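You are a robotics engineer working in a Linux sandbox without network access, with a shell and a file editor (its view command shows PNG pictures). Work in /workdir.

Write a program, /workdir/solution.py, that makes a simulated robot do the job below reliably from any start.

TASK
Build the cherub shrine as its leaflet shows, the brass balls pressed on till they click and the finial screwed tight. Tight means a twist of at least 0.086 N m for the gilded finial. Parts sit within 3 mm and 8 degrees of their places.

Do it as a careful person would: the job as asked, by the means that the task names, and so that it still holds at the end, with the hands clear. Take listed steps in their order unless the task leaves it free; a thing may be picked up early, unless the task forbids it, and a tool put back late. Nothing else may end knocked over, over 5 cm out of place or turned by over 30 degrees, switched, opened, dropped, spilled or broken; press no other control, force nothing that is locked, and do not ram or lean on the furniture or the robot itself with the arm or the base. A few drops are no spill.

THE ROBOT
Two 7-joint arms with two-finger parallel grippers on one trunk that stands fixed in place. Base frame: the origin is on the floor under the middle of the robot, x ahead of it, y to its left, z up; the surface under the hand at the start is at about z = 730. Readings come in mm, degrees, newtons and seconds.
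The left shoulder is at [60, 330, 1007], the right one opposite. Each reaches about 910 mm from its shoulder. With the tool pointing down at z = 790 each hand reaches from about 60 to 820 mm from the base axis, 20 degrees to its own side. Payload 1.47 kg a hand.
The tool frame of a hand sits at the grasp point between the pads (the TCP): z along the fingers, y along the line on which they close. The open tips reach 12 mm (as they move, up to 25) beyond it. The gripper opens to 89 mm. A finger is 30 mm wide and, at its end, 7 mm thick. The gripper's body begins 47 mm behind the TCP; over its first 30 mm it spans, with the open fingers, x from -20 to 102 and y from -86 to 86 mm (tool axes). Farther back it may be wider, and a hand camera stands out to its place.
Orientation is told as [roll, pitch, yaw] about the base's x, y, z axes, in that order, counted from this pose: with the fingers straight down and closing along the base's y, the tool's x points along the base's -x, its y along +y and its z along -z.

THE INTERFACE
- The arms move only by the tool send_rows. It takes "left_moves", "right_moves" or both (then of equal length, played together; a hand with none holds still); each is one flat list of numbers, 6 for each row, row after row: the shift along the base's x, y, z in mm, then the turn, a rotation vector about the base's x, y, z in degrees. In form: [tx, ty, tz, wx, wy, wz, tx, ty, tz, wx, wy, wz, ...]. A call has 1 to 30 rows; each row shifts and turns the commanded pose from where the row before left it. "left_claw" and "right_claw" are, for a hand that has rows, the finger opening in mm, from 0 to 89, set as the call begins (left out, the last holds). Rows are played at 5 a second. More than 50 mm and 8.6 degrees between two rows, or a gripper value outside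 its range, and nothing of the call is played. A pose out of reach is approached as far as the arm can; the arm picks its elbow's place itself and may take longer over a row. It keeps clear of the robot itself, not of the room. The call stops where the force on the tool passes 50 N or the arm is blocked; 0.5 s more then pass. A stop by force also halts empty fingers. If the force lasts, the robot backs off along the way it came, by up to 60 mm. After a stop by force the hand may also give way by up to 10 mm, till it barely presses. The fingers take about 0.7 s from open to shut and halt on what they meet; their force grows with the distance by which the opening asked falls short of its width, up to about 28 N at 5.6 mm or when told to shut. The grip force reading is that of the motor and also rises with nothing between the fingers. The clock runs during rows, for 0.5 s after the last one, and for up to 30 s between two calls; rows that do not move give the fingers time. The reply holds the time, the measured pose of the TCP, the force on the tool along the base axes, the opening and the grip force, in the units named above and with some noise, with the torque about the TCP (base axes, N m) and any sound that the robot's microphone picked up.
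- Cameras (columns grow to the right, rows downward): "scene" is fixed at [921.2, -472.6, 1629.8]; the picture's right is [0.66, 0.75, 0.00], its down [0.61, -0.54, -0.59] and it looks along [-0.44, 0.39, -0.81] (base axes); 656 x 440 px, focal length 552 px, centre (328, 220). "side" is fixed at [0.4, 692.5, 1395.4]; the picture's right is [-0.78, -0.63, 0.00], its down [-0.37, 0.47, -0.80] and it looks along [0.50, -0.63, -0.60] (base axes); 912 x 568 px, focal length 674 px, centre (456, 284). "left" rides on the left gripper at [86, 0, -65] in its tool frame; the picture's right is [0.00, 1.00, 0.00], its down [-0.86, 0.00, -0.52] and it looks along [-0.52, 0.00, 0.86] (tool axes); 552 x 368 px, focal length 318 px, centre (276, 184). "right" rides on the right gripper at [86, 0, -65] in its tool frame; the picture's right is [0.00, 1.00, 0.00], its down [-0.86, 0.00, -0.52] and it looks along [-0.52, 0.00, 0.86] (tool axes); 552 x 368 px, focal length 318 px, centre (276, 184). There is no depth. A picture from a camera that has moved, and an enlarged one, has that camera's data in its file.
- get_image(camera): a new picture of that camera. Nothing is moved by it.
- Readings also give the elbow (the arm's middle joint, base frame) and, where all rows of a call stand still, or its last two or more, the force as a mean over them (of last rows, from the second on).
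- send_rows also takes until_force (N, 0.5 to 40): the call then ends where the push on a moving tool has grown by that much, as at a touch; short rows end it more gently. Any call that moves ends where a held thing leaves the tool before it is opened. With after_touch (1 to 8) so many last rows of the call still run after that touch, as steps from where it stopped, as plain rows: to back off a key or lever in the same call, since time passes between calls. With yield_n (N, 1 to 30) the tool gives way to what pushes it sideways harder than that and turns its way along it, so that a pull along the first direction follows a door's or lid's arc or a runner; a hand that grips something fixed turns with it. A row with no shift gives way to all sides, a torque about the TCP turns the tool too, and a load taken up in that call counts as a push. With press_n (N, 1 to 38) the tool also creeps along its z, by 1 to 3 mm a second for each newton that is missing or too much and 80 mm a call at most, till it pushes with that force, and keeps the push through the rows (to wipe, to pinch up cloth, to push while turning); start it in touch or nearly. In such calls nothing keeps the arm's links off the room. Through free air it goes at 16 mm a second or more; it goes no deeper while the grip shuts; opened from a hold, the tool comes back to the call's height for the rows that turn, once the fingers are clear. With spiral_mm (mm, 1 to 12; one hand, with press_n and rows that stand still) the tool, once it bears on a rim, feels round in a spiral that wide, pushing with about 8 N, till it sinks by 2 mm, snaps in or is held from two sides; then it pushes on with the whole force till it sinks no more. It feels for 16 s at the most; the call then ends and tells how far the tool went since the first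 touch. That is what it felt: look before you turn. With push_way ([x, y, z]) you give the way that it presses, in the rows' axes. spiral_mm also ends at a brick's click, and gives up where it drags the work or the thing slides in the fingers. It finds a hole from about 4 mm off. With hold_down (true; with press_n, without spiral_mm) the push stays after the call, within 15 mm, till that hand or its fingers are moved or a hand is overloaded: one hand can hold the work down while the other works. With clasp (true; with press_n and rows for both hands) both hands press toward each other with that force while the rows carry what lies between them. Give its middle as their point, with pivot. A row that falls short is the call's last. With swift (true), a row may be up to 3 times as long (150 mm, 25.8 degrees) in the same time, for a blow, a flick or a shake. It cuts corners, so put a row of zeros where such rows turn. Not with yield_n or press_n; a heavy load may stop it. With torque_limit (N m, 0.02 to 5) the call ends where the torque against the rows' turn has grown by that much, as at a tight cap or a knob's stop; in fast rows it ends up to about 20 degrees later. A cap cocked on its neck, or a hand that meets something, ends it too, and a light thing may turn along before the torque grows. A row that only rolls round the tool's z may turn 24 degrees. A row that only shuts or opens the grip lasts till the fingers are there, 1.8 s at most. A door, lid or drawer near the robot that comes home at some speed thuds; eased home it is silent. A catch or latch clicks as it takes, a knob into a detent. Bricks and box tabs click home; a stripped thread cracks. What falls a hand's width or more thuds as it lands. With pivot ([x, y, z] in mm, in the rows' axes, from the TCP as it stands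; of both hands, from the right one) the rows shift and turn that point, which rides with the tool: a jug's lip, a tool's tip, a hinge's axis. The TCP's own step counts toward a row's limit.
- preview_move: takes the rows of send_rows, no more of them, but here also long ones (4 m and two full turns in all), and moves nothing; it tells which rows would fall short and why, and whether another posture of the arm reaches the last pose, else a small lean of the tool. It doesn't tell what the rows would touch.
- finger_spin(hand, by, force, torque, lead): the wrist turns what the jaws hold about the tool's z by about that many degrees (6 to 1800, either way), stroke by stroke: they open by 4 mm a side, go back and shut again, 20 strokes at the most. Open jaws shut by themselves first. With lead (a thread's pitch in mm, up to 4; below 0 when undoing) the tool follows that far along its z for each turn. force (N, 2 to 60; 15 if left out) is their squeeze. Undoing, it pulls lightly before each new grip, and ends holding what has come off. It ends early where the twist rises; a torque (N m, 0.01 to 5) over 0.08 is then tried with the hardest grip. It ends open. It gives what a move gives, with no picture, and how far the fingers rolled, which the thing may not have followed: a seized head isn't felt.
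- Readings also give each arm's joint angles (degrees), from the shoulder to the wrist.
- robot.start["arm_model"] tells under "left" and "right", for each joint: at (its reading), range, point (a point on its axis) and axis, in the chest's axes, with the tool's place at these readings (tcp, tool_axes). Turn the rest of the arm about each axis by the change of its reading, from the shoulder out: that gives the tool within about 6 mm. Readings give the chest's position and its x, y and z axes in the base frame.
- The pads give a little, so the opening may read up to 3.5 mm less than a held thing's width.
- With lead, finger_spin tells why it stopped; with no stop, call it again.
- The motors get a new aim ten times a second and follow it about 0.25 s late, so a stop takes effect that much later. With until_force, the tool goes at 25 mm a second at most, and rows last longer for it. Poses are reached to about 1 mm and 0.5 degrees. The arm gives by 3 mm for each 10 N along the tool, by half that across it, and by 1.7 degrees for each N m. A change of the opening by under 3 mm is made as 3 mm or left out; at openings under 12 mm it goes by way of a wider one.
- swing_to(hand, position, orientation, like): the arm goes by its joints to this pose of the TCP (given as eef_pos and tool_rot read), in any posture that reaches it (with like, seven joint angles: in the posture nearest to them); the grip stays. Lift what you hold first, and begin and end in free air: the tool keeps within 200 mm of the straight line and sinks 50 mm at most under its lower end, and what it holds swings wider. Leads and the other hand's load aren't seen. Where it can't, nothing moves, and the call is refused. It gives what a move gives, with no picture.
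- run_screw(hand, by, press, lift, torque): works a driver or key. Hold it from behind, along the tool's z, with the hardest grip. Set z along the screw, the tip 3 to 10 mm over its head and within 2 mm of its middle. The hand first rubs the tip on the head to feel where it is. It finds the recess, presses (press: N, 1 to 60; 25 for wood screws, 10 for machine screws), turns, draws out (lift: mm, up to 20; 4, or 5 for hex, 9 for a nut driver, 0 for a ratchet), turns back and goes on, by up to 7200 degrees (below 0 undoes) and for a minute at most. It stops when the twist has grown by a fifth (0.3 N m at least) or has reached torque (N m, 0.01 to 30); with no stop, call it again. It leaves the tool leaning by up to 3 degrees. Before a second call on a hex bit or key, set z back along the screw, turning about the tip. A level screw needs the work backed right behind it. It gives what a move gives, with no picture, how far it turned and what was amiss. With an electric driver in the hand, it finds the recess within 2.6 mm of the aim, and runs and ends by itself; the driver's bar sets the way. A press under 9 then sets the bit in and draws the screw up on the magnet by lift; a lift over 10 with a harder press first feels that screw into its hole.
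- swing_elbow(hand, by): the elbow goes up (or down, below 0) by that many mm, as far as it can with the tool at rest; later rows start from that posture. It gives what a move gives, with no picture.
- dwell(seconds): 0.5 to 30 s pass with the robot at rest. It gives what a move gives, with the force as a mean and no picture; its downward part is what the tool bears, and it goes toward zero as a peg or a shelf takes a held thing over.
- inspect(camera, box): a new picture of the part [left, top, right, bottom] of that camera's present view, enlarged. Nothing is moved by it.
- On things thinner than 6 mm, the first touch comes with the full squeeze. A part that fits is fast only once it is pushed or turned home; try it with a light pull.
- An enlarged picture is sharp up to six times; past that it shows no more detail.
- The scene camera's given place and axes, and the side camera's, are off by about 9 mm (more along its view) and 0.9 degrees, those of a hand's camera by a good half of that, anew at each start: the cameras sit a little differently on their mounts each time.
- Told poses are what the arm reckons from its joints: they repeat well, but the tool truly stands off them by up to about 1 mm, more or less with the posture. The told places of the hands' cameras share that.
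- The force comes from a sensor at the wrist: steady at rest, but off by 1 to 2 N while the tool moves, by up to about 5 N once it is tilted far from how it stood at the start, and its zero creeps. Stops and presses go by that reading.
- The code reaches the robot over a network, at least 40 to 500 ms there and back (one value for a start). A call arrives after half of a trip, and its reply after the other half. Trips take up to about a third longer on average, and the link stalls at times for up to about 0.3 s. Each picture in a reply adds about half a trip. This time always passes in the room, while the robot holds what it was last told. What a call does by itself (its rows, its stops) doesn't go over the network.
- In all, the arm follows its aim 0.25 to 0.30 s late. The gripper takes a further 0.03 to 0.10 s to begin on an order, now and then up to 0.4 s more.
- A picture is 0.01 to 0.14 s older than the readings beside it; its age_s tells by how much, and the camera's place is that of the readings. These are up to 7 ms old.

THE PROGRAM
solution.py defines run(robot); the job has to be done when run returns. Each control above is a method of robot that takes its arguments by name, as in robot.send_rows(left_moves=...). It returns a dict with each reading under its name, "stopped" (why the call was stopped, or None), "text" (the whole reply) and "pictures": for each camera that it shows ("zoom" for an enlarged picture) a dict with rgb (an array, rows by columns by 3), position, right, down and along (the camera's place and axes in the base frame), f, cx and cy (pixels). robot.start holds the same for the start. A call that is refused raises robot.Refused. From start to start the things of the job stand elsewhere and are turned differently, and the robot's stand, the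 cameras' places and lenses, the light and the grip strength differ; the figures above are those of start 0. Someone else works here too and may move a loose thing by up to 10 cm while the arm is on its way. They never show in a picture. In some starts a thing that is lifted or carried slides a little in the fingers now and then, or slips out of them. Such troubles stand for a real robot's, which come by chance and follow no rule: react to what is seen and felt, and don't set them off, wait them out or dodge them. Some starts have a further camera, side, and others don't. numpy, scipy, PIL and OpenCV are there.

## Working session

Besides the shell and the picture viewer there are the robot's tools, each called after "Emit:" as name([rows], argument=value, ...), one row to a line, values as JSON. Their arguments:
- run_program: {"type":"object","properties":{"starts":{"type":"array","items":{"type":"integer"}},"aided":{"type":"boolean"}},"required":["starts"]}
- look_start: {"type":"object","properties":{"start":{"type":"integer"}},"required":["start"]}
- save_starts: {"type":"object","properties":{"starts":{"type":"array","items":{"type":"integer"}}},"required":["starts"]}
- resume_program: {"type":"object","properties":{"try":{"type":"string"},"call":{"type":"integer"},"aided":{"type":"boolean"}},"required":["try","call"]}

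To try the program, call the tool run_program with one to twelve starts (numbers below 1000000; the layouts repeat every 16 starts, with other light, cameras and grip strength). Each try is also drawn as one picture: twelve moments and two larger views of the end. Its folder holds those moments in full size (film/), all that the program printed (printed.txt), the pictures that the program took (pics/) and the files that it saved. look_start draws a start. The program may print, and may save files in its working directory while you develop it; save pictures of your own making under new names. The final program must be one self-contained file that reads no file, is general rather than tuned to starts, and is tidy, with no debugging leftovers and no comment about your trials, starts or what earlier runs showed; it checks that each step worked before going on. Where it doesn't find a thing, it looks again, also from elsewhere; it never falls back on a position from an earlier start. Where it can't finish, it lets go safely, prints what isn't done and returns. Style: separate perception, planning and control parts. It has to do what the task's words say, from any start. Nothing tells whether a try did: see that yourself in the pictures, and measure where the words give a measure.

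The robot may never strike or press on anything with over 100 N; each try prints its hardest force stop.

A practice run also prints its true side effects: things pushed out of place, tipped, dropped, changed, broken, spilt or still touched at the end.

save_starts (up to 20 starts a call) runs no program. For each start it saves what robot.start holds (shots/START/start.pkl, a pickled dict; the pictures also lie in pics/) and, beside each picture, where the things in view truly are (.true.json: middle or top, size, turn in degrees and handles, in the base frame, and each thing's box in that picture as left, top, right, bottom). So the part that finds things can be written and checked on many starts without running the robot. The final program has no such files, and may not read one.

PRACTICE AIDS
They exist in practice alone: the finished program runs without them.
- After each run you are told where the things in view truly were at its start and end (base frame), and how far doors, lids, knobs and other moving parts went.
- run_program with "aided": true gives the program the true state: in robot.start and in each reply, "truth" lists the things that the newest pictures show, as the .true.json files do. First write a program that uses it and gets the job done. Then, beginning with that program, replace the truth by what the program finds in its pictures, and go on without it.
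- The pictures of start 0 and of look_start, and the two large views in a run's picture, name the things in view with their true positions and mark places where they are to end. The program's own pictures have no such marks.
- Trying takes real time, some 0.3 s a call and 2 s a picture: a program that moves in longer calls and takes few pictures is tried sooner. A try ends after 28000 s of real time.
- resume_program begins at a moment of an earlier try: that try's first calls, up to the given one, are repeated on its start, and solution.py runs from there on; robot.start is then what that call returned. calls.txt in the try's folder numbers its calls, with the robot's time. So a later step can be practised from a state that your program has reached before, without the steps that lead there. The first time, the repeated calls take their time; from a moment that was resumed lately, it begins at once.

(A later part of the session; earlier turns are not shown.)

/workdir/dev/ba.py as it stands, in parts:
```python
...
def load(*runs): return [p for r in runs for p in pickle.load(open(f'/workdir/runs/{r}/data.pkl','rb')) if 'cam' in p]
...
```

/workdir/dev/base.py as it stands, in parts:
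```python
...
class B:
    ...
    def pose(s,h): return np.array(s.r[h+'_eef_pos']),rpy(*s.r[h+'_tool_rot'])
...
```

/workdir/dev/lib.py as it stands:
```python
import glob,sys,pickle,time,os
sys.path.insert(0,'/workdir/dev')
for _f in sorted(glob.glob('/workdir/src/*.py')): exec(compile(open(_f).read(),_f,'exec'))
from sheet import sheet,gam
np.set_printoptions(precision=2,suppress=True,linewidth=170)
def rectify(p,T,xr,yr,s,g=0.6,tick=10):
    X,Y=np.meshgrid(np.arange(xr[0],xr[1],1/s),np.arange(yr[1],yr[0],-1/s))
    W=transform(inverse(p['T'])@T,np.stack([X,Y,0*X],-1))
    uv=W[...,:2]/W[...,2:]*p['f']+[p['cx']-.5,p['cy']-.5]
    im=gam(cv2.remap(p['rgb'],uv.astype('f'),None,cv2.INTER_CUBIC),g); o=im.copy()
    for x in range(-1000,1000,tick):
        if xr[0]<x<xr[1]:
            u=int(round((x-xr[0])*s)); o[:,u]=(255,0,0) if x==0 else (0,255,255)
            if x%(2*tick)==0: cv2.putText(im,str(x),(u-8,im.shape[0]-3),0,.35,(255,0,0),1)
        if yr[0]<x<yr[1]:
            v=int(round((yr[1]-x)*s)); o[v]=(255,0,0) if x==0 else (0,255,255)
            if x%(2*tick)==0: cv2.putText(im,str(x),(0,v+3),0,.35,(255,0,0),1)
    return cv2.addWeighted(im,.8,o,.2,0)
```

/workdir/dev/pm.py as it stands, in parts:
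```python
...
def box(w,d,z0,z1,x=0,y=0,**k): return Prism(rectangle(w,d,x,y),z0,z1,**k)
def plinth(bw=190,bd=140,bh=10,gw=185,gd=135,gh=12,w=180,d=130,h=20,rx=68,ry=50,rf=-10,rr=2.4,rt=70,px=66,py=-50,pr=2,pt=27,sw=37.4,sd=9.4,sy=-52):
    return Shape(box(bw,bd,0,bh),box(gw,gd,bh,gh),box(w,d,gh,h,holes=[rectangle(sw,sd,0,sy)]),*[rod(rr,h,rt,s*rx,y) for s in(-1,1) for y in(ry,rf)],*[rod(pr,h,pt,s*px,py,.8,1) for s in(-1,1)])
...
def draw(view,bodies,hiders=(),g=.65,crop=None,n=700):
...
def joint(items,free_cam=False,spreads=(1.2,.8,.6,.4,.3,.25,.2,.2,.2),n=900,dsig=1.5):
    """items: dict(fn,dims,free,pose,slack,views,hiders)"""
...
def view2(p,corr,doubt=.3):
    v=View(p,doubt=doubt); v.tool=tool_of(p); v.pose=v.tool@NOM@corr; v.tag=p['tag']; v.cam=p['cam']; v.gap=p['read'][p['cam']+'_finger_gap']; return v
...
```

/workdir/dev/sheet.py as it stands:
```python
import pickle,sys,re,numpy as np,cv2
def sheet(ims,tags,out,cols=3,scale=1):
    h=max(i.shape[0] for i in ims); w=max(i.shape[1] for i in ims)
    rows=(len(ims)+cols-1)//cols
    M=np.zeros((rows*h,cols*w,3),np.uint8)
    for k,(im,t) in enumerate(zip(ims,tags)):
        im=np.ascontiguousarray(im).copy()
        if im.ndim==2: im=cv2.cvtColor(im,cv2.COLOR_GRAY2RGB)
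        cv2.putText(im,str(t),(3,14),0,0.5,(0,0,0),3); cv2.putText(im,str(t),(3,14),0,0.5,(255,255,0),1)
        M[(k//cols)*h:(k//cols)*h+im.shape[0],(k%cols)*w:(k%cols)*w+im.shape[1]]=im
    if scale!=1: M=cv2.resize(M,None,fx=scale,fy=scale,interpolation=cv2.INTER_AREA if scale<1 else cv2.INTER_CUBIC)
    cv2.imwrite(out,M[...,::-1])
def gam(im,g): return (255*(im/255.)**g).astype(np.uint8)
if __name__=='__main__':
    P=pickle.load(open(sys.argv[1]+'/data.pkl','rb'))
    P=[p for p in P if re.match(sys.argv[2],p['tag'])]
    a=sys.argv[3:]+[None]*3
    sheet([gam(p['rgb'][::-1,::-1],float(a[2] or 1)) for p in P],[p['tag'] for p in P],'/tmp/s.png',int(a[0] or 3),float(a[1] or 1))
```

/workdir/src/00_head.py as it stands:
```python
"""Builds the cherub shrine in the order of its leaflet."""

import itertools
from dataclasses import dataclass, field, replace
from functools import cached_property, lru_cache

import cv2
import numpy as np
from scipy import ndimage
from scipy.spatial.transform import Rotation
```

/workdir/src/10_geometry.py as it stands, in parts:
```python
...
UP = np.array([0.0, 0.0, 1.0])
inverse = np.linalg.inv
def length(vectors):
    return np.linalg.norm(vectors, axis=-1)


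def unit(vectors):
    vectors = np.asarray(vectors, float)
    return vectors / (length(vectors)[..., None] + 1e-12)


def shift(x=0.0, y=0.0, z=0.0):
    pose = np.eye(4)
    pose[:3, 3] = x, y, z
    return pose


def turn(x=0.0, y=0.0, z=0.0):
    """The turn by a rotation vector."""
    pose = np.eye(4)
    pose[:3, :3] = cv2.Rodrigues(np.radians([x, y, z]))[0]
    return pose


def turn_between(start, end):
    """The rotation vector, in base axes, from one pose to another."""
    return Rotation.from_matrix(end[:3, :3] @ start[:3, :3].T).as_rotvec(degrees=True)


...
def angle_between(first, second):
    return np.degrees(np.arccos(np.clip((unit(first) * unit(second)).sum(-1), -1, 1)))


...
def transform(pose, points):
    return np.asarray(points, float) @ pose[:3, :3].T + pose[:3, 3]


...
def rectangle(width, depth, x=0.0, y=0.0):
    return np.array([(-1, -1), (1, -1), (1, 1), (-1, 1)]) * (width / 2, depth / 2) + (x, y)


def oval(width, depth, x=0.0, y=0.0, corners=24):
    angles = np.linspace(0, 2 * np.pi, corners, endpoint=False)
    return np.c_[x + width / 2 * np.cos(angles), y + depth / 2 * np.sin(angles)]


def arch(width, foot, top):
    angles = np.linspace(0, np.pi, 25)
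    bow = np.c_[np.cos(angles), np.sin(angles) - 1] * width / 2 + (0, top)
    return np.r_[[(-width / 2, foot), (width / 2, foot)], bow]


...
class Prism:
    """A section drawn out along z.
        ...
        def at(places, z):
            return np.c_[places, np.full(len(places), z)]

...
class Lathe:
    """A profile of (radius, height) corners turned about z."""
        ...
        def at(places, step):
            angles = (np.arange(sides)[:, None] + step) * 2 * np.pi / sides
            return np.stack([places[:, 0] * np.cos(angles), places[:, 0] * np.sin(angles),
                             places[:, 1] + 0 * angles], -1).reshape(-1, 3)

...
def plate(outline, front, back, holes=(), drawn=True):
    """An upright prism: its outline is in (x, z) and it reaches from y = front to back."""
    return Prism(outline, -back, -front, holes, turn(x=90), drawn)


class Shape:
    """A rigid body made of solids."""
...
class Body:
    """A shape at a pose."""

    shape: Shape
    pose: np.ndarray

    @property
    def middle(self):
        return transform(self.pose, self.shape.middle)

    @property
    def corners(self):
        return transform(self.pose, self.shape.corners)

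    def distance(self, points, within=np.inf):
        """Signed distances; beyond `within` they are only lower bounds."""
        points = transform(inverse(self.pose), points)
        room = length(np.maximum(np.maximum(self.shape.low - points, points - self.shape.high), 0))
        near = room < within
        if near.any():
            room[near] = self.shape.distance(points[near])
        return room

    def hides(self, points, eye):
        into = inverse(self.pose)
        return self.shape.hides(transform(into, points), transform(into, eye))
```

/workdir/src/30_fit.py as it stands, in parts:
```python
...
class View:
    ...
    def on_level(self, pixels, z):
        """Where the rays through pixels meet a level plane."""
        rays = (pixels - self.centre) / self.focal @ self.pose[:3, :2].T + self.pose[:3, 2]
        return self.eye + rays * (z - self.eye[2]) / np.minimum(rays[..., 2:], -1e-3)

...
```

View /tmp/s.png

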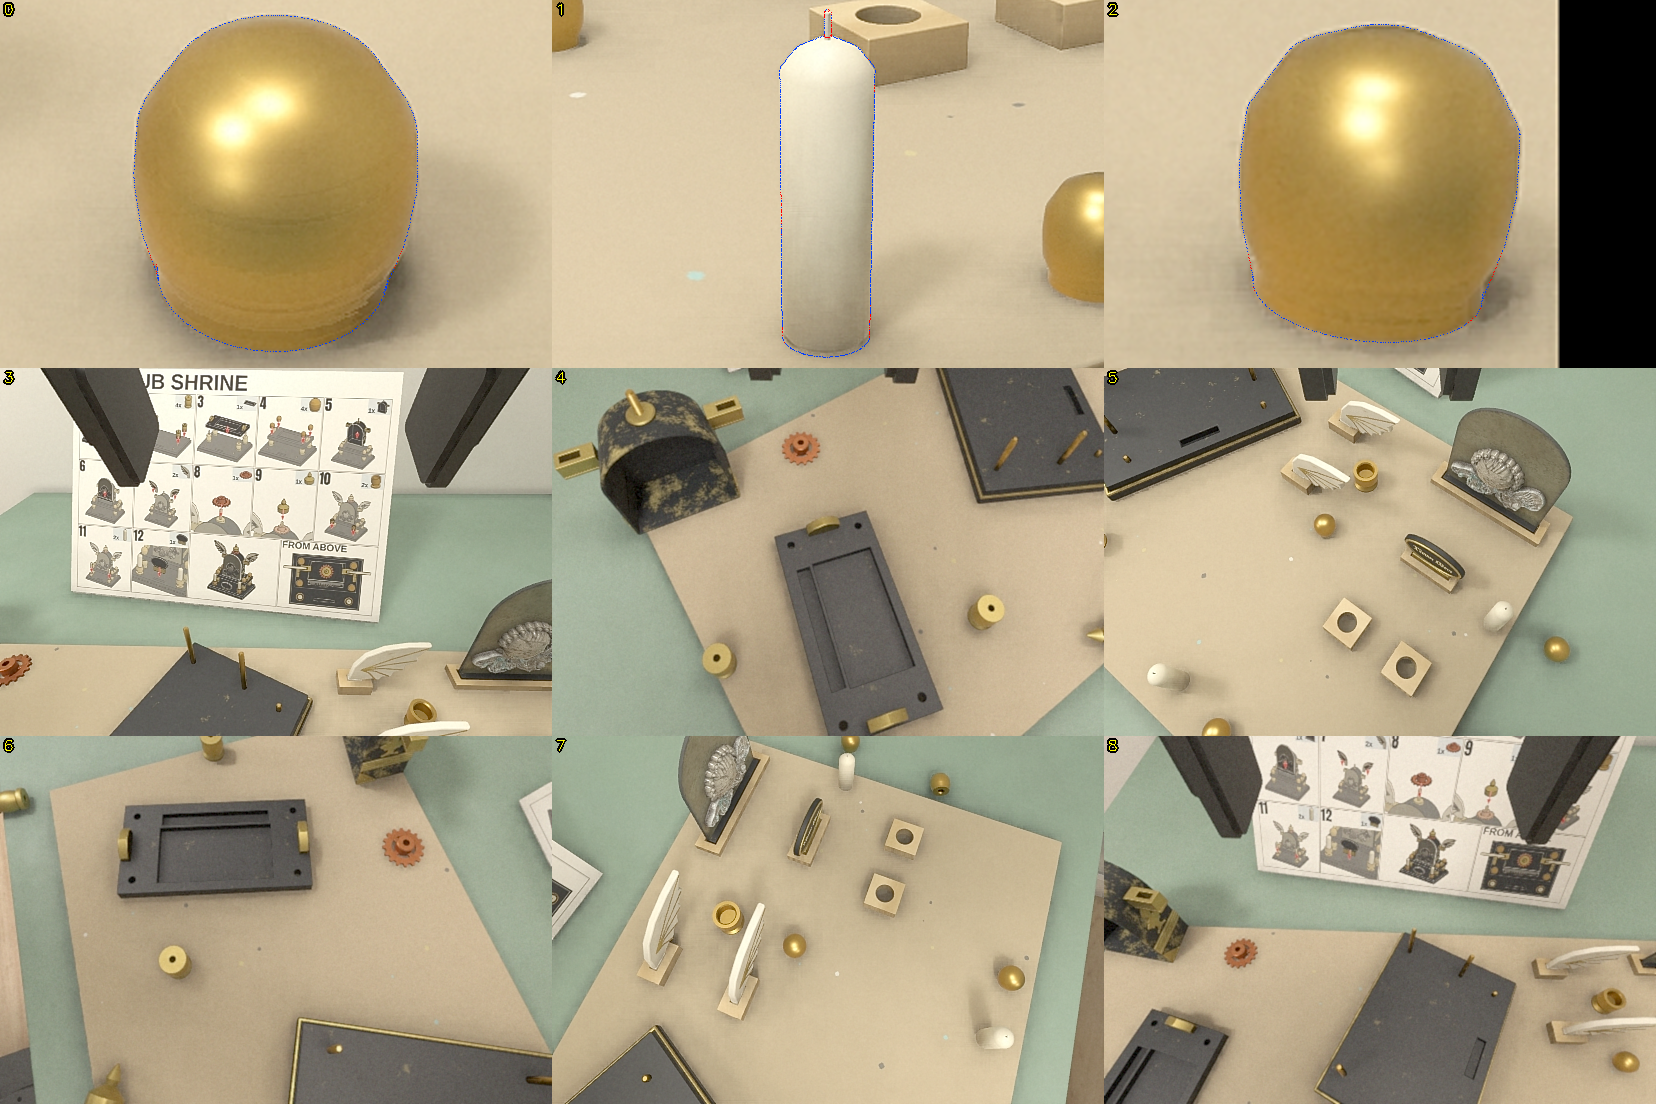

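```bash
cd /workdir/dev; cat > /tmp/a.py <<'E'
from pm import *
P=pickle.load(open('cal0.pkl','rb')); C=pickle.load(open('C1.pkl','rb'))
V={p['tag']:view2(p,C[p['cam']]) for p in P if p['cam'] in C}
S=lambda *k:[v for t,v in V.items() if t.startswith(k)]
v=V['leafall']
px=lambda u,w,z=730:v.on_level(np.array([551.-u,367-(w-368)]),z)
a,b=px(72,591),px(380,621); print(a,b,length(a-b))
n=unit(a-b); r=np.r_[(np.array([551-404,367-4.])-v.centre)/v.focal,1]@v.pose[:3,:3].T
t=v.eye+r*((b-v.eye)@n)/(r@n); print(t,length(t-b),angle_between(t-b,UP)); print('back',px(450,494),px(33,493))
def leaf(w=420,h=297,lean=20,t=2): return Shape(Prism(rectangle(w,t,0,t/2),0,h,pose=turn(x=-lean)))
def board(w=330,d=730,px=125,py=-300,mx=45,my=-290,wx=45,wy=-145,w2=115,cx=-40,c1=-262,c2=-312,cw=28,ch=12):
    return Shape(box(w,d,-12,0),box(24,110,0,8,px,py),box(21.6,49.6,0,9,mx,my),box(19.6,31.4,0,14,wx,wy),box(19.6,31.4,0,14,w2,wy),box(cw,cw,0,ch,cx,c1),box(cw,cw,0,ch,cx,c2))
yaw=np.degrees(np.arctan2(*(b-a)[1::-1]))
items=[dict(fn=leaf,dims=dict(w=length(a-b),h=length(t-b),lean=angle_between(t-b,UP)),pose=shift(*(a+b)/2)@turn(z=yaw),slack=[5,5,.1,0,0,2],views=S('leafall','cal','sv','rot')),
dict(fn=board,pose=shift(488,-47,742)@turn(z=-.6),slack=[5,5,.5,0,0,2],views=S('sv','rot','rack'))]
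joint(items,n=400,spreads=(3,3,2,1.5,1,1,.5,.5),dsig=4)
bd=[i['body'] for i in items]
ims=[draw(V[t],bd) for t in('leafall','rot0r','rack2')]
sheet(ims,range(20),'/tmp/s.png',3)
E
time python3 - < /tmp/a.py
```

```text
[755.55 175.17 730.  ] [ 702.79 -249.43  730.  ] 427.86254387950436
[ 855.42 -268.39  994.72] 306.1595324571814 30.155940166156576
back [1092.92 -509.84  730.  ] [1088.04  444.43  730.  ]
leaf [724.25 -36.6  730.99] yaw -97.45 tilt 0.00 sup 0.71 w=422.12 h=302.32? lean=29.25 t=5.43?
board [484.27 -47.63 741.18] yaw -0.65 tilt 0.00 sup 0.67 w=328.93 d=739.37 px=130.14 py=-300.05 mx=49.84 my=-289.93 wx=49.80 wy=-145.06 w2=119.70 cx=-29.94 c1=-262.05 c2=-317.97 cw=27.68 ch=12.52
drift rms [0.41 0.46 0.38]
real	0m3.917s
user	0m4.035s
sys	0m0.176s
```

View /tmp/s.png

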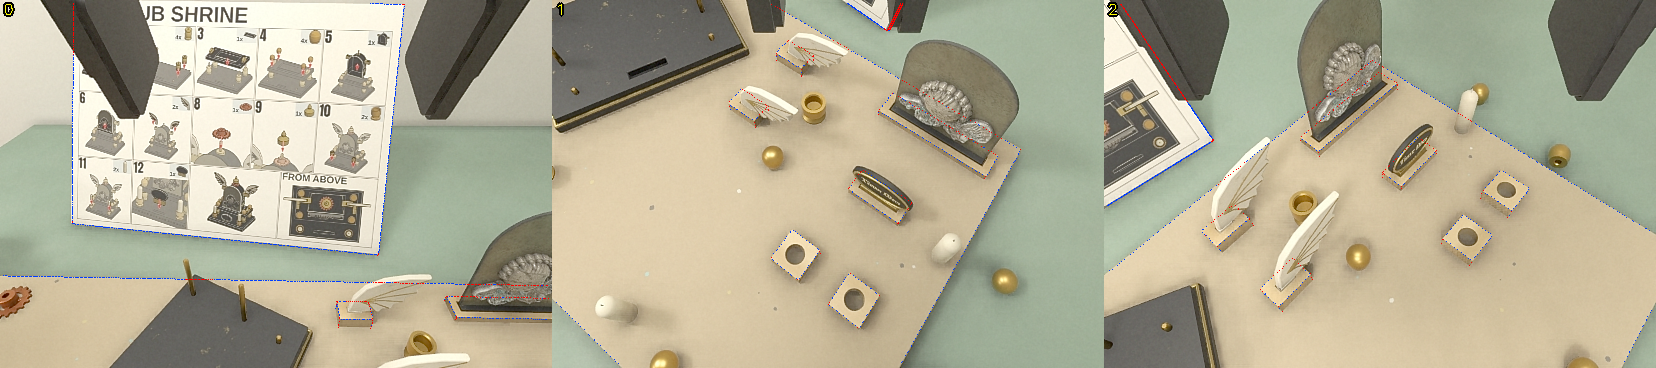

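```bash
cd /workdir; cat > src/20_kit.py <<'E'
# ---------------------------------------------------------------------------
# What is known beforehand: the gripper, the bench, the kit and its leaflet
# ---------------------------------------------------------------------------

DOWN = np.diag([-1.0, 1.0, -1.0, 1.0])
CAMERA = shift(86, 0, -65) @ turn(y=-31.1) @ turn(z=90)
WIDEST = 89.0
SIDES = (-1, 1)


def box(width, depth, bottom, top, x=0.0, y=0.0, **options):
    return Prism(rectangle(width, depth, x, y), bottom, top, **options)


def rod(radius, bottom, top, x=0.0, y=0.0):
    profile = [(0, bottom), (radius, bottom), (radius, top - 1.2), (radius - 1, top), (0, top)]
    return Lathe(profile, shift(x, y), sides=24)


def tip_reach(gap):
    """How far the fingertips reach beyond the TCP."""
    return np.sqrt(55 ** 2 - ((gap - 18) / 2) ** 2) - 30


def _finger():
    def layer(half_width, root, tip, corner, inner, outer):
        angles = np.linspace(0, np.pi / 2, 4)
        bend = corner * np.c_[np.cos(angles) - 1, np.sin(angles) - 1] + (half_width, tip)
        return plate(np.r_[[(-half_width, root), (half_width, root)], bend, bend[::-1] * (-1, 1)], inner, outer)

    exact = Shape(layer(14.5, -38, -1.15, 2.5, 0, 1.8), layer(16, -39.7, 0, 4, 1.8, 6.85),
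                  layer(7.7, -47.7, -7.4, 6, 6.85, 13.85), box(30, 14, -60, -39.7, y=10, drawn=False))
    return exact, Shape(box(33, 8, -41, 0.3, y=3.4), box(17, 8, -41, -7, y=10.5), box(32, 18, -60, -38, y=9))


FINGER, FINGER_HULL = _finger()


def finger_poses(gap):
    return [turn(z=angle) @ shift(0, gap / 2, tip_reach(gap)) for angle in (0, 180)]


@lru_cache
def hand_balls(gap):
    """Balls (x, y, z, radius) that cover the hand, the bulky ones with room to spare."""
    finger = [(x, 3.4, z, 3.6) for x in (-12.4, -6.2, 0, 6.2, 12.4) for z in (-3.6, -10)]
    finger += [(x, 3.4, z, 3.8) for x in (-12.4, 12.4) for z in (-17, -24, -31)]
    finger += [(0, 7.4, z, 7.4) for z in (-14, -23, -32)]
    finger += [(-8, 10, -44, 10), (8, 10, -44, 10), (0, 23, -57, 11), (0, 37, -68, 12), (0, 29, -84, 13)]
    fingers = np.array(finger) + (0, gap / 2, tip_reach(max(gap - 10, 18)), 0)
    body = [(x, y, -62, 18) for x in (-11, 11) for y in (-36, -18, 0, 18, 36)]
    body += [(0, y, z, radius) for y in (-22, 22) for z, radius in ((-88, 36), (-116, 39), (-146, 42))]
    body += [(0, 0, -178, 56), (-43, 0, -92, 22), (-43, 0, -112, 22),
             (95, 0, -82, 24), (72, 0, -98, 13), (54, 0, -110, 13)]
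    return np.r_[fingers, fingers * (1, -1, 1, 1), body]


# The bench is told from the middle of its board's top, with x away from the robot.
TABLE_HEIGHT, BOARD_THICKNESS = 730.0, 12.0
BOARD = Shape(box(330, 740, -BOARD_THICKNESS, 0))
STANDS = Shape(box(24, 110, 0, 8, 130, -300), box(21.6, 49.6, 0, 9, 50, -290),
               *[box(19.6, 31.4, 0, 14, x, -145) for x in (50, 120)],
               *[box(28, 28, 0, 12.5, -30, y) for y in (-262, -318)])
TABLE = Shape(box(820, 1190, -300, -BOARD_THICKNESS, 197, -100))
WALL = Shape(box(2400, 600, -300, 1200, 200, -995))
LEAFLET = Shape(Prism(rectangle(424, 3, 0, 1.5), 0, 304, pose=turn(x=-30)),
                Prism([(3, 0), (215, 0), (154, 260)], -210, 210, pose=turn(z=90) @ turn(x=90), drawn=False))


@dataclass
class Grip:
    """A place to hold a part. Unturned, the fingers point down and close along the part's y.

    `depths` are how far the fingertips may go past the centre, the best first.
    """

    centre: tuple
    width: float
    depths: tuple
    asides: tuple = (0,)
    turned: tuple = (0, 0, 0)
    cost: float = 0.0


@dataclass(eq=False)
class Kind:
    """A kind of part. Its origin is the middle of its underside and its front faces -y.

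    `rests` are the turns in which it can lie still and `engagement` is how far it slides
    onto or into its seat.
    """

    name: str
    colour: str
    shape: Shape
    grips: tuple = ()
    engagement: float = 0.0
    rests: tuple = ((0, 0, 0),)
    round: bool = False
    reversible: bool = False


STANDING, LYING, ON_ITS_BACK, UPENDED = (0, 0, 0), (90, 0, 0), (-90, 0, 0), (180, 0, 0)
RODS = [(70 * side, y) for y in (50, -10) for side in SIDES]
PINS = [(66 * side, -48) for side in SIDES]

PLINTH = Kind("plinth", "dark", Shape(
    box(189.4, 139.4, 0, 10.5), box(184.5, 134.3, 10.5, 12),
    box(182, 132, 12, 19, holes=[rectangle(37.6, 9.6, 0, -51.5)]),
    *[rod(2.3, 19, 70, *place) for place in RODS], *[rod(2.2, 19, 26.5, *place) for place in PINS]))

_HALF_LEG = [(2.8, 0), (10.05, 0), (10.45, 1), (10.45, 4), (8.45, 6), (9.85, 10.5)]
LEG = Kind("leg", "brass", Shape(Lathe(_HALF_LEG + [(10.45, 15)] + [(r, 30 - z) for r, z in _HALF_LEG[::-1]])),
           [Grip((0, 0, 18), 21, (13, 7), (0, -6, 6))], 51, (STANDING, LYING), round=True, reversible=True)

_LUG = [(-14, 12), (14, 12), (14, 22), (7, 27.5), (0, 29.5), (-7, 27.5), (-14, 22)]
DECK = Kind("deck", "dark", Shape(
    box(164, 84, 0, 12, holes=[rectangle(98.5, 52, 0, 8), rectangle(95.4, 11.5, 0, -26)]
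        + [oval(6.15, 6.15, x, y - 20) for x, y in RODS]),
    box(110, 76, 0, 4, drawn=False),
    *[Prism(_LUG, 72, 80, pose=turn(z=90 * side) @ turn(x=90)) for side in SIDES]),
    [Grip((0, 0, 7), 84, (5.5,), (0, -20, 20, -40, 40))]
    + [Grip((76 * side, 0, 21), 8, (7,), turned=(0, 0, 90), cost=12) for side in SIDES], 21)

CASE = Kind("timer case", "dark", Shape(
    plate(arch(93.2, 0, 121.5), -25, -24.99), plate(arch(81, 0, 116.6), 24.99, 25),
    *[plate(arch(93.2 - 12.2 * part, 0, 121.5 - 4.9 * part), -25, 50 * part - 25, drawn=False)
      for part in (0.25, 0.5, 0.75, 1)],
    *[box(28, 14, 81, 97, 56 * side, 4.2, holes=[rectangle(14.7, 6.7, 59.1 * side, 4.2)]) for side in SIDES],
    Lathe([(0, 119), (10, 119), (10, 123), (0, 123)]), rod(2.9, 123, 147.5)),
    [Grip((0, 0, 108), 50, (14,)), Grip((0, 0, 137), 6, (10, 5), turned=(0, 0, 90), cost=6),
     Grip((0, 15, 50), 84, (5,), turned=(0, 0, 90), cost=10)], 8, (STANDING, LYING, ON_ITS_BACK))

BALL = Kind("ball", "brass", Shape(Lathe(
    [(0, 10), (2.5, 10), (2.5, 1.2), (3.5, 0), (8, 0), (8, 0.8), (9.1, 5), (9.55, 8.7), (9.3, 12.8),
     (7.1, 16.8), (3.7, 18.8), (0, 19.8)])),
    [Grip((0, 0, 9), 19, (7.5, 5), (0, -7, 7))], 9, (STANDING, LYING, UPENDED), round=True)

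PANEL = Kind("cherub panel", "dark", Shape(
    plate(arch(93.4, 8, 131.5), 0.2, 3.2), box(94, 10, 0, 8), plate(oval(84, 72, 0, 48), -11, 0.2, drawn=False)),
    [Grip((0, 1.7, 127), 3, (4,), (0, -5, 5))], 8, (ON_ITS_BACK, LYING))

_WING = [(-6.7, 14), (6.5, 14), (16.3, 17.2), (21.6, 15.9), (24.6, 21.5), (32.1, 21.8), (33.1, 29.3),
         (42.5, 32.5), (42.5, 39.4), (51.6, 46.9), (48.2, 52.1), (57.6, 66.3), (38, 64.3), (18.5, 58.7),
         (4.2, 48.4), (-4.7, 31.5)]
WING = Kind("wing", "white", Shape(plate(np.add(_WING, (0, 0.8)), -2.8, 2.8), box(13.8, 6, 0, 14.8)),
            [Grip((12, 0, 37), 5.6, (12, 6))], 14, (LYING, ON_ITS_BACK))

COG = Kind("cog", "red", Shape(
    Lathe([(11, 0), (16.2, 0), (16.2, 2.9), (11, 2.9)]), Lathe([(3.27, 0), (8, 0), (8, 11), (7, 12), (3.27, 12)])),
    [Grip((0, 0, 8), 16, (4,), (0, -7, 7)), Grip((0, 0, 2), 37, (1.5,), cost=8)], 24.5, round=True)

FINIAL = Kind("finial", "brass", Shape(Lathe(
    [(0, 12), (3.2, 12), (3.2, 0), (12.2, 0), (12.8, 1.5), (12.8, 12.7), (4, 19.7), (5.5, 24), (1, 33.7), (0, 33.7)])),
    [Grip((0, 0, 7), 25.6, (5.5,), (0, -6, 6, -11, 11))], 12, (STANDING, LYING), round=True)

CUP = Kind("cup", "brass", Shape(Lathe(
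    [(0, 8), (2.7, 8), (2.7, 0), (11, 0), (11, 2), (7.5, 4), (7.5, 9), (11, 11), (11, 23), (8.3, 23), (7.4, 22),
     (7.4, 11.2), (0, 11.2)])),
    [Grip((0, 0, 17), 22, (9, 5), (0, -6, 6))], 7.5, (STANDING, LYING, UPENDED), round=True)

CANDLE = Kind("candle", "white", Shape(Lathe(
    [(0, 0), (7, 0), (7, 44.6), (4.7, 47.5), (0.5, 49.5), (0.5, 53.4), (0, 53.4)])),
    [Grip((0, 0, 32), 14, (13, 5), (0, -6, 6))], 12, (STANDING, LYING), round=True)

MEDALLION = Kind("medallion", "dark", Shape(
    plate(oval(55.7, 31.2, 0, 27.7, 40), -2.5, 2.5), box(35.8, 7.8, 0, 13.7),
    plate(oval(53, 29.6, 0, 27.7, 40), -2.6, -2.5, holes=[oval(49.3, 26.6, 0, 27.7, 40)])),
    [Grip((0, 0, 31), 5, (12, 6)), Grip((0, 0, 27.7), 56, (10, 5), (0, -8, 8), turned=(0, 0, 90), cost=3)],
    9, (LYING, ON_ITS_BACK))

SCATTERED = (LEG, BALL, CUP, FINIAL, CANDLE, COG)
IN_STANDS = [(PANEL, shift(130, -300) @ turn(z=-90)), (MEDALLION, shift(50, -290) @ turn(z=-90)),
             *[(WING, shift(x, -145, 0.4) @ turn(z=-90) @ turn(y=3)) for x in (50, 120)]]

# The leaflet's steps in their order: each part and its seat on the plinth.
STEPS = [
    *[(LEG, shift(*place, 19)) for place in RODS],
    (DECK, shift(0, 20, 49)),
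    *[(BALL, shift(*place, 61)) for place in RODS],
    (CASE, shift(0, 28, 53)),
    (PANEL, shift(0, -6, 53)),
    (WING, shift(59.1, 32.2, 136)),
    (WING, shift(-59.1, 32.2, 136) @ turn(z=180)),
    (COG, shift(0, 28, 176)),
    (FINIAL, shift(0, 28, 188)),
    *[(CUP, shift(*place, 19)) for place in PINS],
    *[(CANDLE, shift(*place, 30.2)) for place in PINS],
    (MEDALLION, shift(0, -51.5, 10)),
]
E
cat > src/50_arm.py <<'E'
# ---------------------------------------------------------------------------
# Planning: the arms' kinematics and the room that they need
# ---------------------------------------------------------------------------


def signed_angle(first, second, axis):
    return np.degrees(np.arctan2((np.cross(first, second) * axis).sum(-1), (first * second).sum(-1)))


def carried_balls(tools, balls):
    """Balls given in the tool's frame, as they stand at each of many tool poses."""
    placed = np.empty((len(tools), len(balls), 4))
    placed[..., :3] = balls[:, :3] @ tools[:, :3, :3].transpose(0, 2, 1) + tools[:, None, :3, 3]
    placed[..., 3] = balls[:, 3]
    return placed


def clearance(balls, bodies, enough):
    """For each set of balls, the least room to any of the bodies, up to `enough`."""
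    room = np.full(len(balls), float(enough))
    if not len(balls):
        return room
    flat = balls.reshape(-1, 4)
    x, y, z, radius = np.ascontiguousarray(flat.T)
    radius = radius + enough
    lows, highs = (x - radius, y - radius, z - radius), (x + radius, y + radius)
    for body in bodies:
        low, high = body.bounds
        near = np.flatnonzero((lows[2] < high[2]) & (lows[0] < high[0]) & (lows[1] < high[1])
                              & (highs[0] > low[0]) & (highs[1] > low[1]))
        if len(near):
            gaps = body.distance(flat[near, :3], radius[near]) - flat[near, 3]
            np.minimum.at(room, near // balls.shape[1], gaps)
    return room


class Arm:
    """One arm's kinematics. All methods work on many poses or postures at once."""

    def __init__(self, side, start):
        model = start["arm_model"][side]
        chest, tool = np.eye(4), np.eye(4)
        chest[:3] = np.c_[np.transpose(start["chest axes"]), start["chest position"]]
        tool[:3] = np.c_[np.transpose(model["tool_axes"]), model["tcp"]]
        axes, points = unit(model["axis"]) @ chest[:3, :3].T, transform(chest, model["point"])
        self.side, self.limits = side, np.transpose(model["range"])
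        self._given, self._tool = np.array(model["at"]), chest @ tool
        self._twists = np.zeros((7, 4, 4))
        self._twists[:, :3, :3] = np.cross(np.eye(3), axes[:, None])
        self._twists[:, :3, 3] = np.cross(points, axes)

        folded = np.concatenate(self._links(np.zeros((1, 7))))
        axes = np.einsum("jab,jb->ja", folded[:, :3, :3], axes)
        self.shoulder, elbow, wrist = (transform(folded[joint], points[joint]) for joint in (1, 3, 5))
        tool = folded[6] @ self._tool
        self._signs = np.sign(axes[range(7), (2, 1, 2, 1, 2, 1, 2)]) * (1, 1, 1, -1, -1, 1, -1)
        self._upper, self._lower, self._last = np.diff([self.shoulder, elbow, wrist, tool[:3, 3]], axis=0) @ (1, 0, 1j)
        self._roll = signed_angle(np.array([0, 1, 0]), tool[:3, 1], -UP)
        covers = {1: [(self.shoulder + (0, 0, z), 85) for z in (0, 100, 200)],
                  3: [(elbow, 95), (elbow + (70, 0, -50), 65), (wrist + (0, 0, 200), 65), (wrist + (0, 0, 120), 70)],
                  4: [(wrist + (0, 40 * side, z), 52) for side in SIDES for z in (0, 60)],
                  5: [(wrist + (self._last.real, 0, z), 55) for z in (0, -35)]}
        self._covers = {joint: np.array([(*transform(inverse(folded[joint]), centre), radius)
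                                         for centre, radius in balls]) for joint, balls in covers.items()}

    def _links(self, postures):
        angles = np.radians(postures - self._given).T[..., None, None]
        turns = (np.eye(4) + np.sin(angle) * twist + (1 - np.cos(angle)) * (twist @ twist)
                 for angle, twist in zip(angles, self._twists))
        return list(itertools.accumulate(turns, np.matmul))

    def tools(self, postures):
        return self._links(postures)[6] @ self._tool

    def balls(self, postures):
        links = self._links(postures)
        return np.concatenate([carried_balls(links[joint], balls) for joint, balls in self._covers.items()], 1)

    def postures(self, tools):
        """The postures with the elbow straight up that reach the poses, and how many
        degrees each keeps from the joints' limits, from full stretch and from a straight wrist."""
        along = tools[:, :3, 2]
        root = tools[:, :3, 3] + self._last.imag * along - self.shoulder
        forearm = unit(root - abs(self._upper) * UP)
        upper, lower = abs(self._upper), abs(self._lower)
        for _ in range(9):
            wrist = root - self._last.real * unit(forearm - along * (forearm * along).sum(1)[:, None])
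            outward = unit(wrist * (1, 1, 0))
            aim = length(wrist[:, :2]) + 1j * wrist[:, 2]
            bend = np.arccos(np.clip((abs(aim) ** 2 + upper ** 2 - lower ** 2) / (2 * upper * abs(aim)), -1, 1))
            elbow = upper * np.exp(1j * (np.angle(aim) + bend))
            rise = np.angle((aim - elbow) / self._lower)
            before, forearm = forearm, np.sin(rise)[:, None] * outward - np.cos(rise)[:, None] * UP
        lean, hinge = np.angle(elbow / self._upper, deg=True), np.cross(forearm, along)
        angles = np.c_[np.angle(outward @ (1, 1j, 0), deg=True), -lean, 0 * lean, np.degrees(rise) - lean,
                       signed_angle(np.cross(UP, outward), hinge, forearm), angle_between(forearm, along),
                       signed_angle(hinge, tools[:, :3, 1], along) - self._roll]
        postures = (angles * self._signs + 180) % 360 - 180
        spare = np.c_[postures - self.limits[0], self.limits[1] - postures, 2 * np.degrees(bend), angles[:, 5] - 12]
        return postures, np.where(length(forearm - before) < 0.01, spare.min(1), 0)
E
python3 - <<'E'
import re
p='/workdir/src/10_geometry.py'; s=open(p).read()
s=s.replace('''    def distance(self, points, within=np.inf):''','''    @property
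    def bounds(self):
        half = abs(self.pose[:3, :3]) @ (self.shape.high - self.shape.low) / 2
        return self.middle - half, self.middle + half

    def distance(self, points, within=np.inf):''')
open(p,'w').write(s)
E
cd dev; cat > /tmp/a.py <<'E'
from lib import *
S=pickle.load(open('../shots/0/start.pkl','rb'))
rng=np.random.default_rng(0)
for side in('left','right'):
    a=Arm(side,S); print(a._signs,a._upper,a._lower,a._last,a._roll)
    T=np.array([shift(rng.uniform(250,800),rng.uniform(-400,400),rng.uniform(760,1000))@turn(z=rng.uniform(0,360))@DOWN@turn(y=rng.uniform(-30,62)) for i in range(2000)])
    t=time.time(); q,sp=a.postures(T); print(time.time()-t,(sp>5).mean())
    ok=sp>5; E=a.tools(q[ok])-T[ok]; print(abs(E[:,:3,3]).max(),abs(E[:,:3,:3]).max())
    print(a.postures((shift(330,400,1100)@turn(z=90)@DOWN)[None]))
E
python3 - < /tmp/a.py
```

```text
[-1.  1. -1. -1.  1.  1.  1.] (52.49400821844769+292.95446216570315j) (-77.48929864356415+342.5559291421555j) (-75.99009077854339+246.72576317481435j) 179.9715949183564
0.004627704620361328 0.2965
3.40990112879183 1.9999482977893348
(array([[ -14.56,   43.13,    0.  ,  130.24, -180.  ,  173.38,  -75.41]]), array([0.]))
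[ 1.  1.  1. -1. -1.  1. -1.] (52.45720393888598+293.00391028903505j) (-77.47754497962013+342.50461816691313j) (-76.02259733006228+246.80516888069087j) 179.97630341756846
0.003938913345336914 0.269
2.045022815508844 1.9994492513350277
(array([[  69.72,   92.18,    0.  ,   22.9 , -180.  ,  115.07,   20.26]]), array([-5.]))
```

```bash
cd /workdir; python3 - <<'E'
p='/workdir/src/50_arm.py'; s=open(p).read()
s=s.replace('''once."""

    def __init__''','''once."""

    FOLDED = np.array([[0, 0, 0, 180, 0, 0, 0]])

    def __init__''').replace("self._links(np.zeros((1, 7)))","self._links(self.FOLDED)").replace("(angles * self._signs + 180)","(self.FOLDED + angles * self._signs + 180)")
open(p,'w').write(s)
E
cd dev; python3 - < /tmp/a.py
```

```text
[-1.  1. -1. -1. -1.  1. -1.] (52.494008218447235+292.9544621657027j) (77.48915624800765-342.55588782120844j) (75.99005317641843-246.7257439494624j) 179.97009334889992
0.00450897216796875 0.5555
1.0885665192479905 0.0006225532351733776
(array([[ -14.56,  -38.12,    0.  ,  128.17,    0.  ,   89.94, -104.59]]), array([52.83]))
[ 1.  1.  1. -1.  1.  1.  1.] (52.457203938886664+293.0039102890348j) (77.47741295676332-342.5046066594707j) (76.02254113996162-246.80516286877275j) 179.9807241159481
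0.0042874813079833984 0.577
1.6307239922693952 0.0005722339530620335
(array([[ 69.72,  54.01,   0.  ,  22.9 ,   0.  , 103.09, 159.74]]), array([0.]))
```

```bash
cd /workdir; cat > dev/e4.py <<'E'

import pickle,time
def run(robot):
    R=dict(robot.start); arms={s:Arm(s,R) for s in('left','right')}; pics=[]; t0=time.time(); truth={}
    def call(n,**k):
        r=getattr(robot,n)(**k); R.update(r)
        for t in r.get('truth') or []: truth[t['name'],tuple(t['centre'])]=t
        if r.get('stopped'): print(n,r['stopped'])
        return r
    def pose(s):
        T=shift(*R[s+'_eef_pos']); T[:3,:3]=Rotation.from_euler('xyz',R[s+'_tool_rot'],degrees=True).as_matrix(); return T@DOWN
    def swing(s,T):
        q,sp=arms[s].postures(T[None]); q0=np.array(R[s+'_joint angles']); t=R['time_s']
        if sp[0]<3: print('unreach',s,T[:3,3]); return False
        call('swing_to',hand=s,position=T[:3,3].tolist(),orientation=Rotation.from_matrix((T@DOWN)[:3,:3]).as_euler('xyz',degrees=True).tolist(),like=q[0].tolist())
        log.append(('swing',abs(q[0]-q0).max(),R['time_s']-t,(pose(s)-T)[:3,3],turn_between(T,pose(s)),np.array(R[s+'_joint angles'])-q[0])); return True
    def rows(goals,claw=None):
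        d={s:np.r_[(T-pose(s))[:3,3],turn_between(pose(s),T)] for s,T in goals.items()}
        n=int(max(max(length(v[:3])/48,length(v[3:])/8) for v in d.values()))+1
        call('send_rows',**{s+'_moves':(v/n).tolist()*n for s,v in d.items()},**({} if claw is None else {s+'_claw':claw for s in d}))
    def pic(s,tag,box=None):
        p=dict(call('inspect',camera=s,box=box)['pictures']['zoom'] if box else call('get_image',camera=s)['pictures'][s])
        p.update(tag=tag,cam=s,box=box,read={k:v for k,v in R.items() if k not in('pictures','text','truth','arm_model')}); pics.append(p)
    def claw(g): call('send_rows',left_moves=[0.]*12,right_moves=[0.]*12,left_claw=g,right_claw=g)
    log=[]; sg=dict(left=1,right=-1)
    pan=[t for t in robot.start['truth'] if t['name']=='cherub panel'][0]['centre']; bx,by=pan[0]-127,pan[1]+300
    pl=[t for t in robot.start['truth'] if t['name']=='black plinth'][0]['centre']
    try:
        for s in arms: swing(s,shift(400,170*sg[s],1180)@DOWN@turn(y=-40))
        for g,box in((60,[96,128,456,368]),(25,[166,221,386,368])):
            claw(g)
            for s in arms: pic(s,'fing%d'%g,box)
        rows({s:shift(330,170*sg[s],1180)@DOWN for s in arms},0); claw(0)
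        for s in arms: pic(s,'over')
        def cam(x,y,lean):
            T=turn(z=180)@DOWN@turn(y=31+lean); T[:3,3]=np.array([x,y,1150])-T[:3,:3]@CAMERA[:3,3]; return T
        for i,(x,lean,yl,yr) in enumerate([(-110,8,120,-350),(-110,8,370,-120),(130,-5,390,-120),(130,-5,120,-390)]):
            G={'left':cam(max(bx+x,400),by+yl,lean),'right':cam(max(bx+x,400),by+yr,lean)}
            if i==0:
                for s in('right','left'): swing(s,G[s])
            else: rows(G)
            claw(0)
            for s in arms:
                for k,box in enumerate([[0,0,288,192],[264,0,552,192],[0,176,288,368],[264,176,552,368]]): pic(s,'sv%d%s%d'%(i,s[0],k),box)
        park={s:shift(300,370*sg[s],1130)@turn(z=180)@DOWN for s in arms}
        claw(89)
        for s in arms: swing(s,park[s])
        for s in arms:
            for k,yaw in enumerate((180,270,90,0)):
                T=shift(pl[0]-30,pl[1],945)@turn(z=yaw*sg[s])@DOWN@shift(x=40)
                if swing(s,T): call('dwell',seconds=.5); pic(s,'pl%d'%k,[92,40,460,285])
            if s=='left':
                rng=np.random.default_rng(1)
                for size in(.2,.2,.5,.5,1,1,3,3,10,10):
                    d=unit(rng.normal(size=3))*size; a=pose(s); call('send_rows',left_moves=d.tolist()+[0,0,0]); b=pose(s); call('dwell',seconds=.5); c=pose(s)
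                    log.append(('small',d,(b-a)[:3,3],(c-a)[:3,3],turn_between(a,c)))
            swing(s,park[s])
    finally: pickle.dump(dict(pics=pics,log=log,truth=list(truth.values()),start={k:v for k,v in robot.start.items() if k!='pictures'}),open('data.pkl','wb'))
    print('real',time.time()-t0,R['time_s'])
E
cat src/00_head.py src/10*.py src/20*.py src/50*.py dev/e4.py > solution.py; cd dev; python3 - <<'E'
from lib import *
S=pickle.load(open('../shots/0/start.pkl','rb'))
def cam(x,y,lean):
    T=turn(z=180)@DOWN@turn(y=31+lean); T[:3,3]=np.array([x,y,1150])-T[:3,:3]@CAMERA[:3,3]; return T
a=Arm('right',S)
print(a.postures(np.array([shift(400,-170,1180)@DOWN@turn(y=-40),shift(330,-170,1180)@DOWN,cam(400,-330,8),cam(400,-20,8),cam(770,-20,-5),cam(770,-490,-5),shift(300,-370,1130)@turn(z=180)@DOWN])))
print(cam(400,-330,8)@CAMERA)
E
```

```text
(array([[  37.37,  -44.03,    0.  ,  133.53,  -26.86,   59.73, -135.33],
       [  30.69,  -27.  ,    0.  ,  107.1 ,    0.  ,   99.9 , -149.29],
       [  -0.06,  -67.6 ,    0.  ,  166.68,    0.06,   41.92,   -0.07],
       [  57.63,  -23.  ,    0.  ,  136.82,  -42.76,   51.53,   80.72],
       [  28.48,   35.9 ,    0.  ,   61.22,  -13.91,   60.42,   32.98],
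       [ -15.38,   21.42,    0.  ,   83.94,    8.76,   49.79,  -19.55],
       [  -9.43,  -43.26,    0.  ,  125.89,    0.  ,   97.37,   -9.41]]), array([39.67, 25.71, 14.32, 39.53, 41.6 , 37.79, 55.11]))
[[  -0.     -0.99    0.14  400.  ]
 [  -1.      0.     -0.   -330.  ]
 [   0.     -0.14   -0.99 1150.  ]
 [   0.      0.      0.      1.  ]]
```

```bash
cd /workdir; python3 - <<'E'
p='/workdir/dev/e4.py'; s=open(p).read()
s=s.replace("            G={'left'","            if i<2: lean=np.degrees(np.arctan2(bx-60-max(bx+x,400),410))\n            G={'left'")
open(p,'w').write(s)
E
cat src/00_head.py src/10*.py src/20*.py src/50*.py dev/e4.py > solution.py
```

```text
(no output)
```

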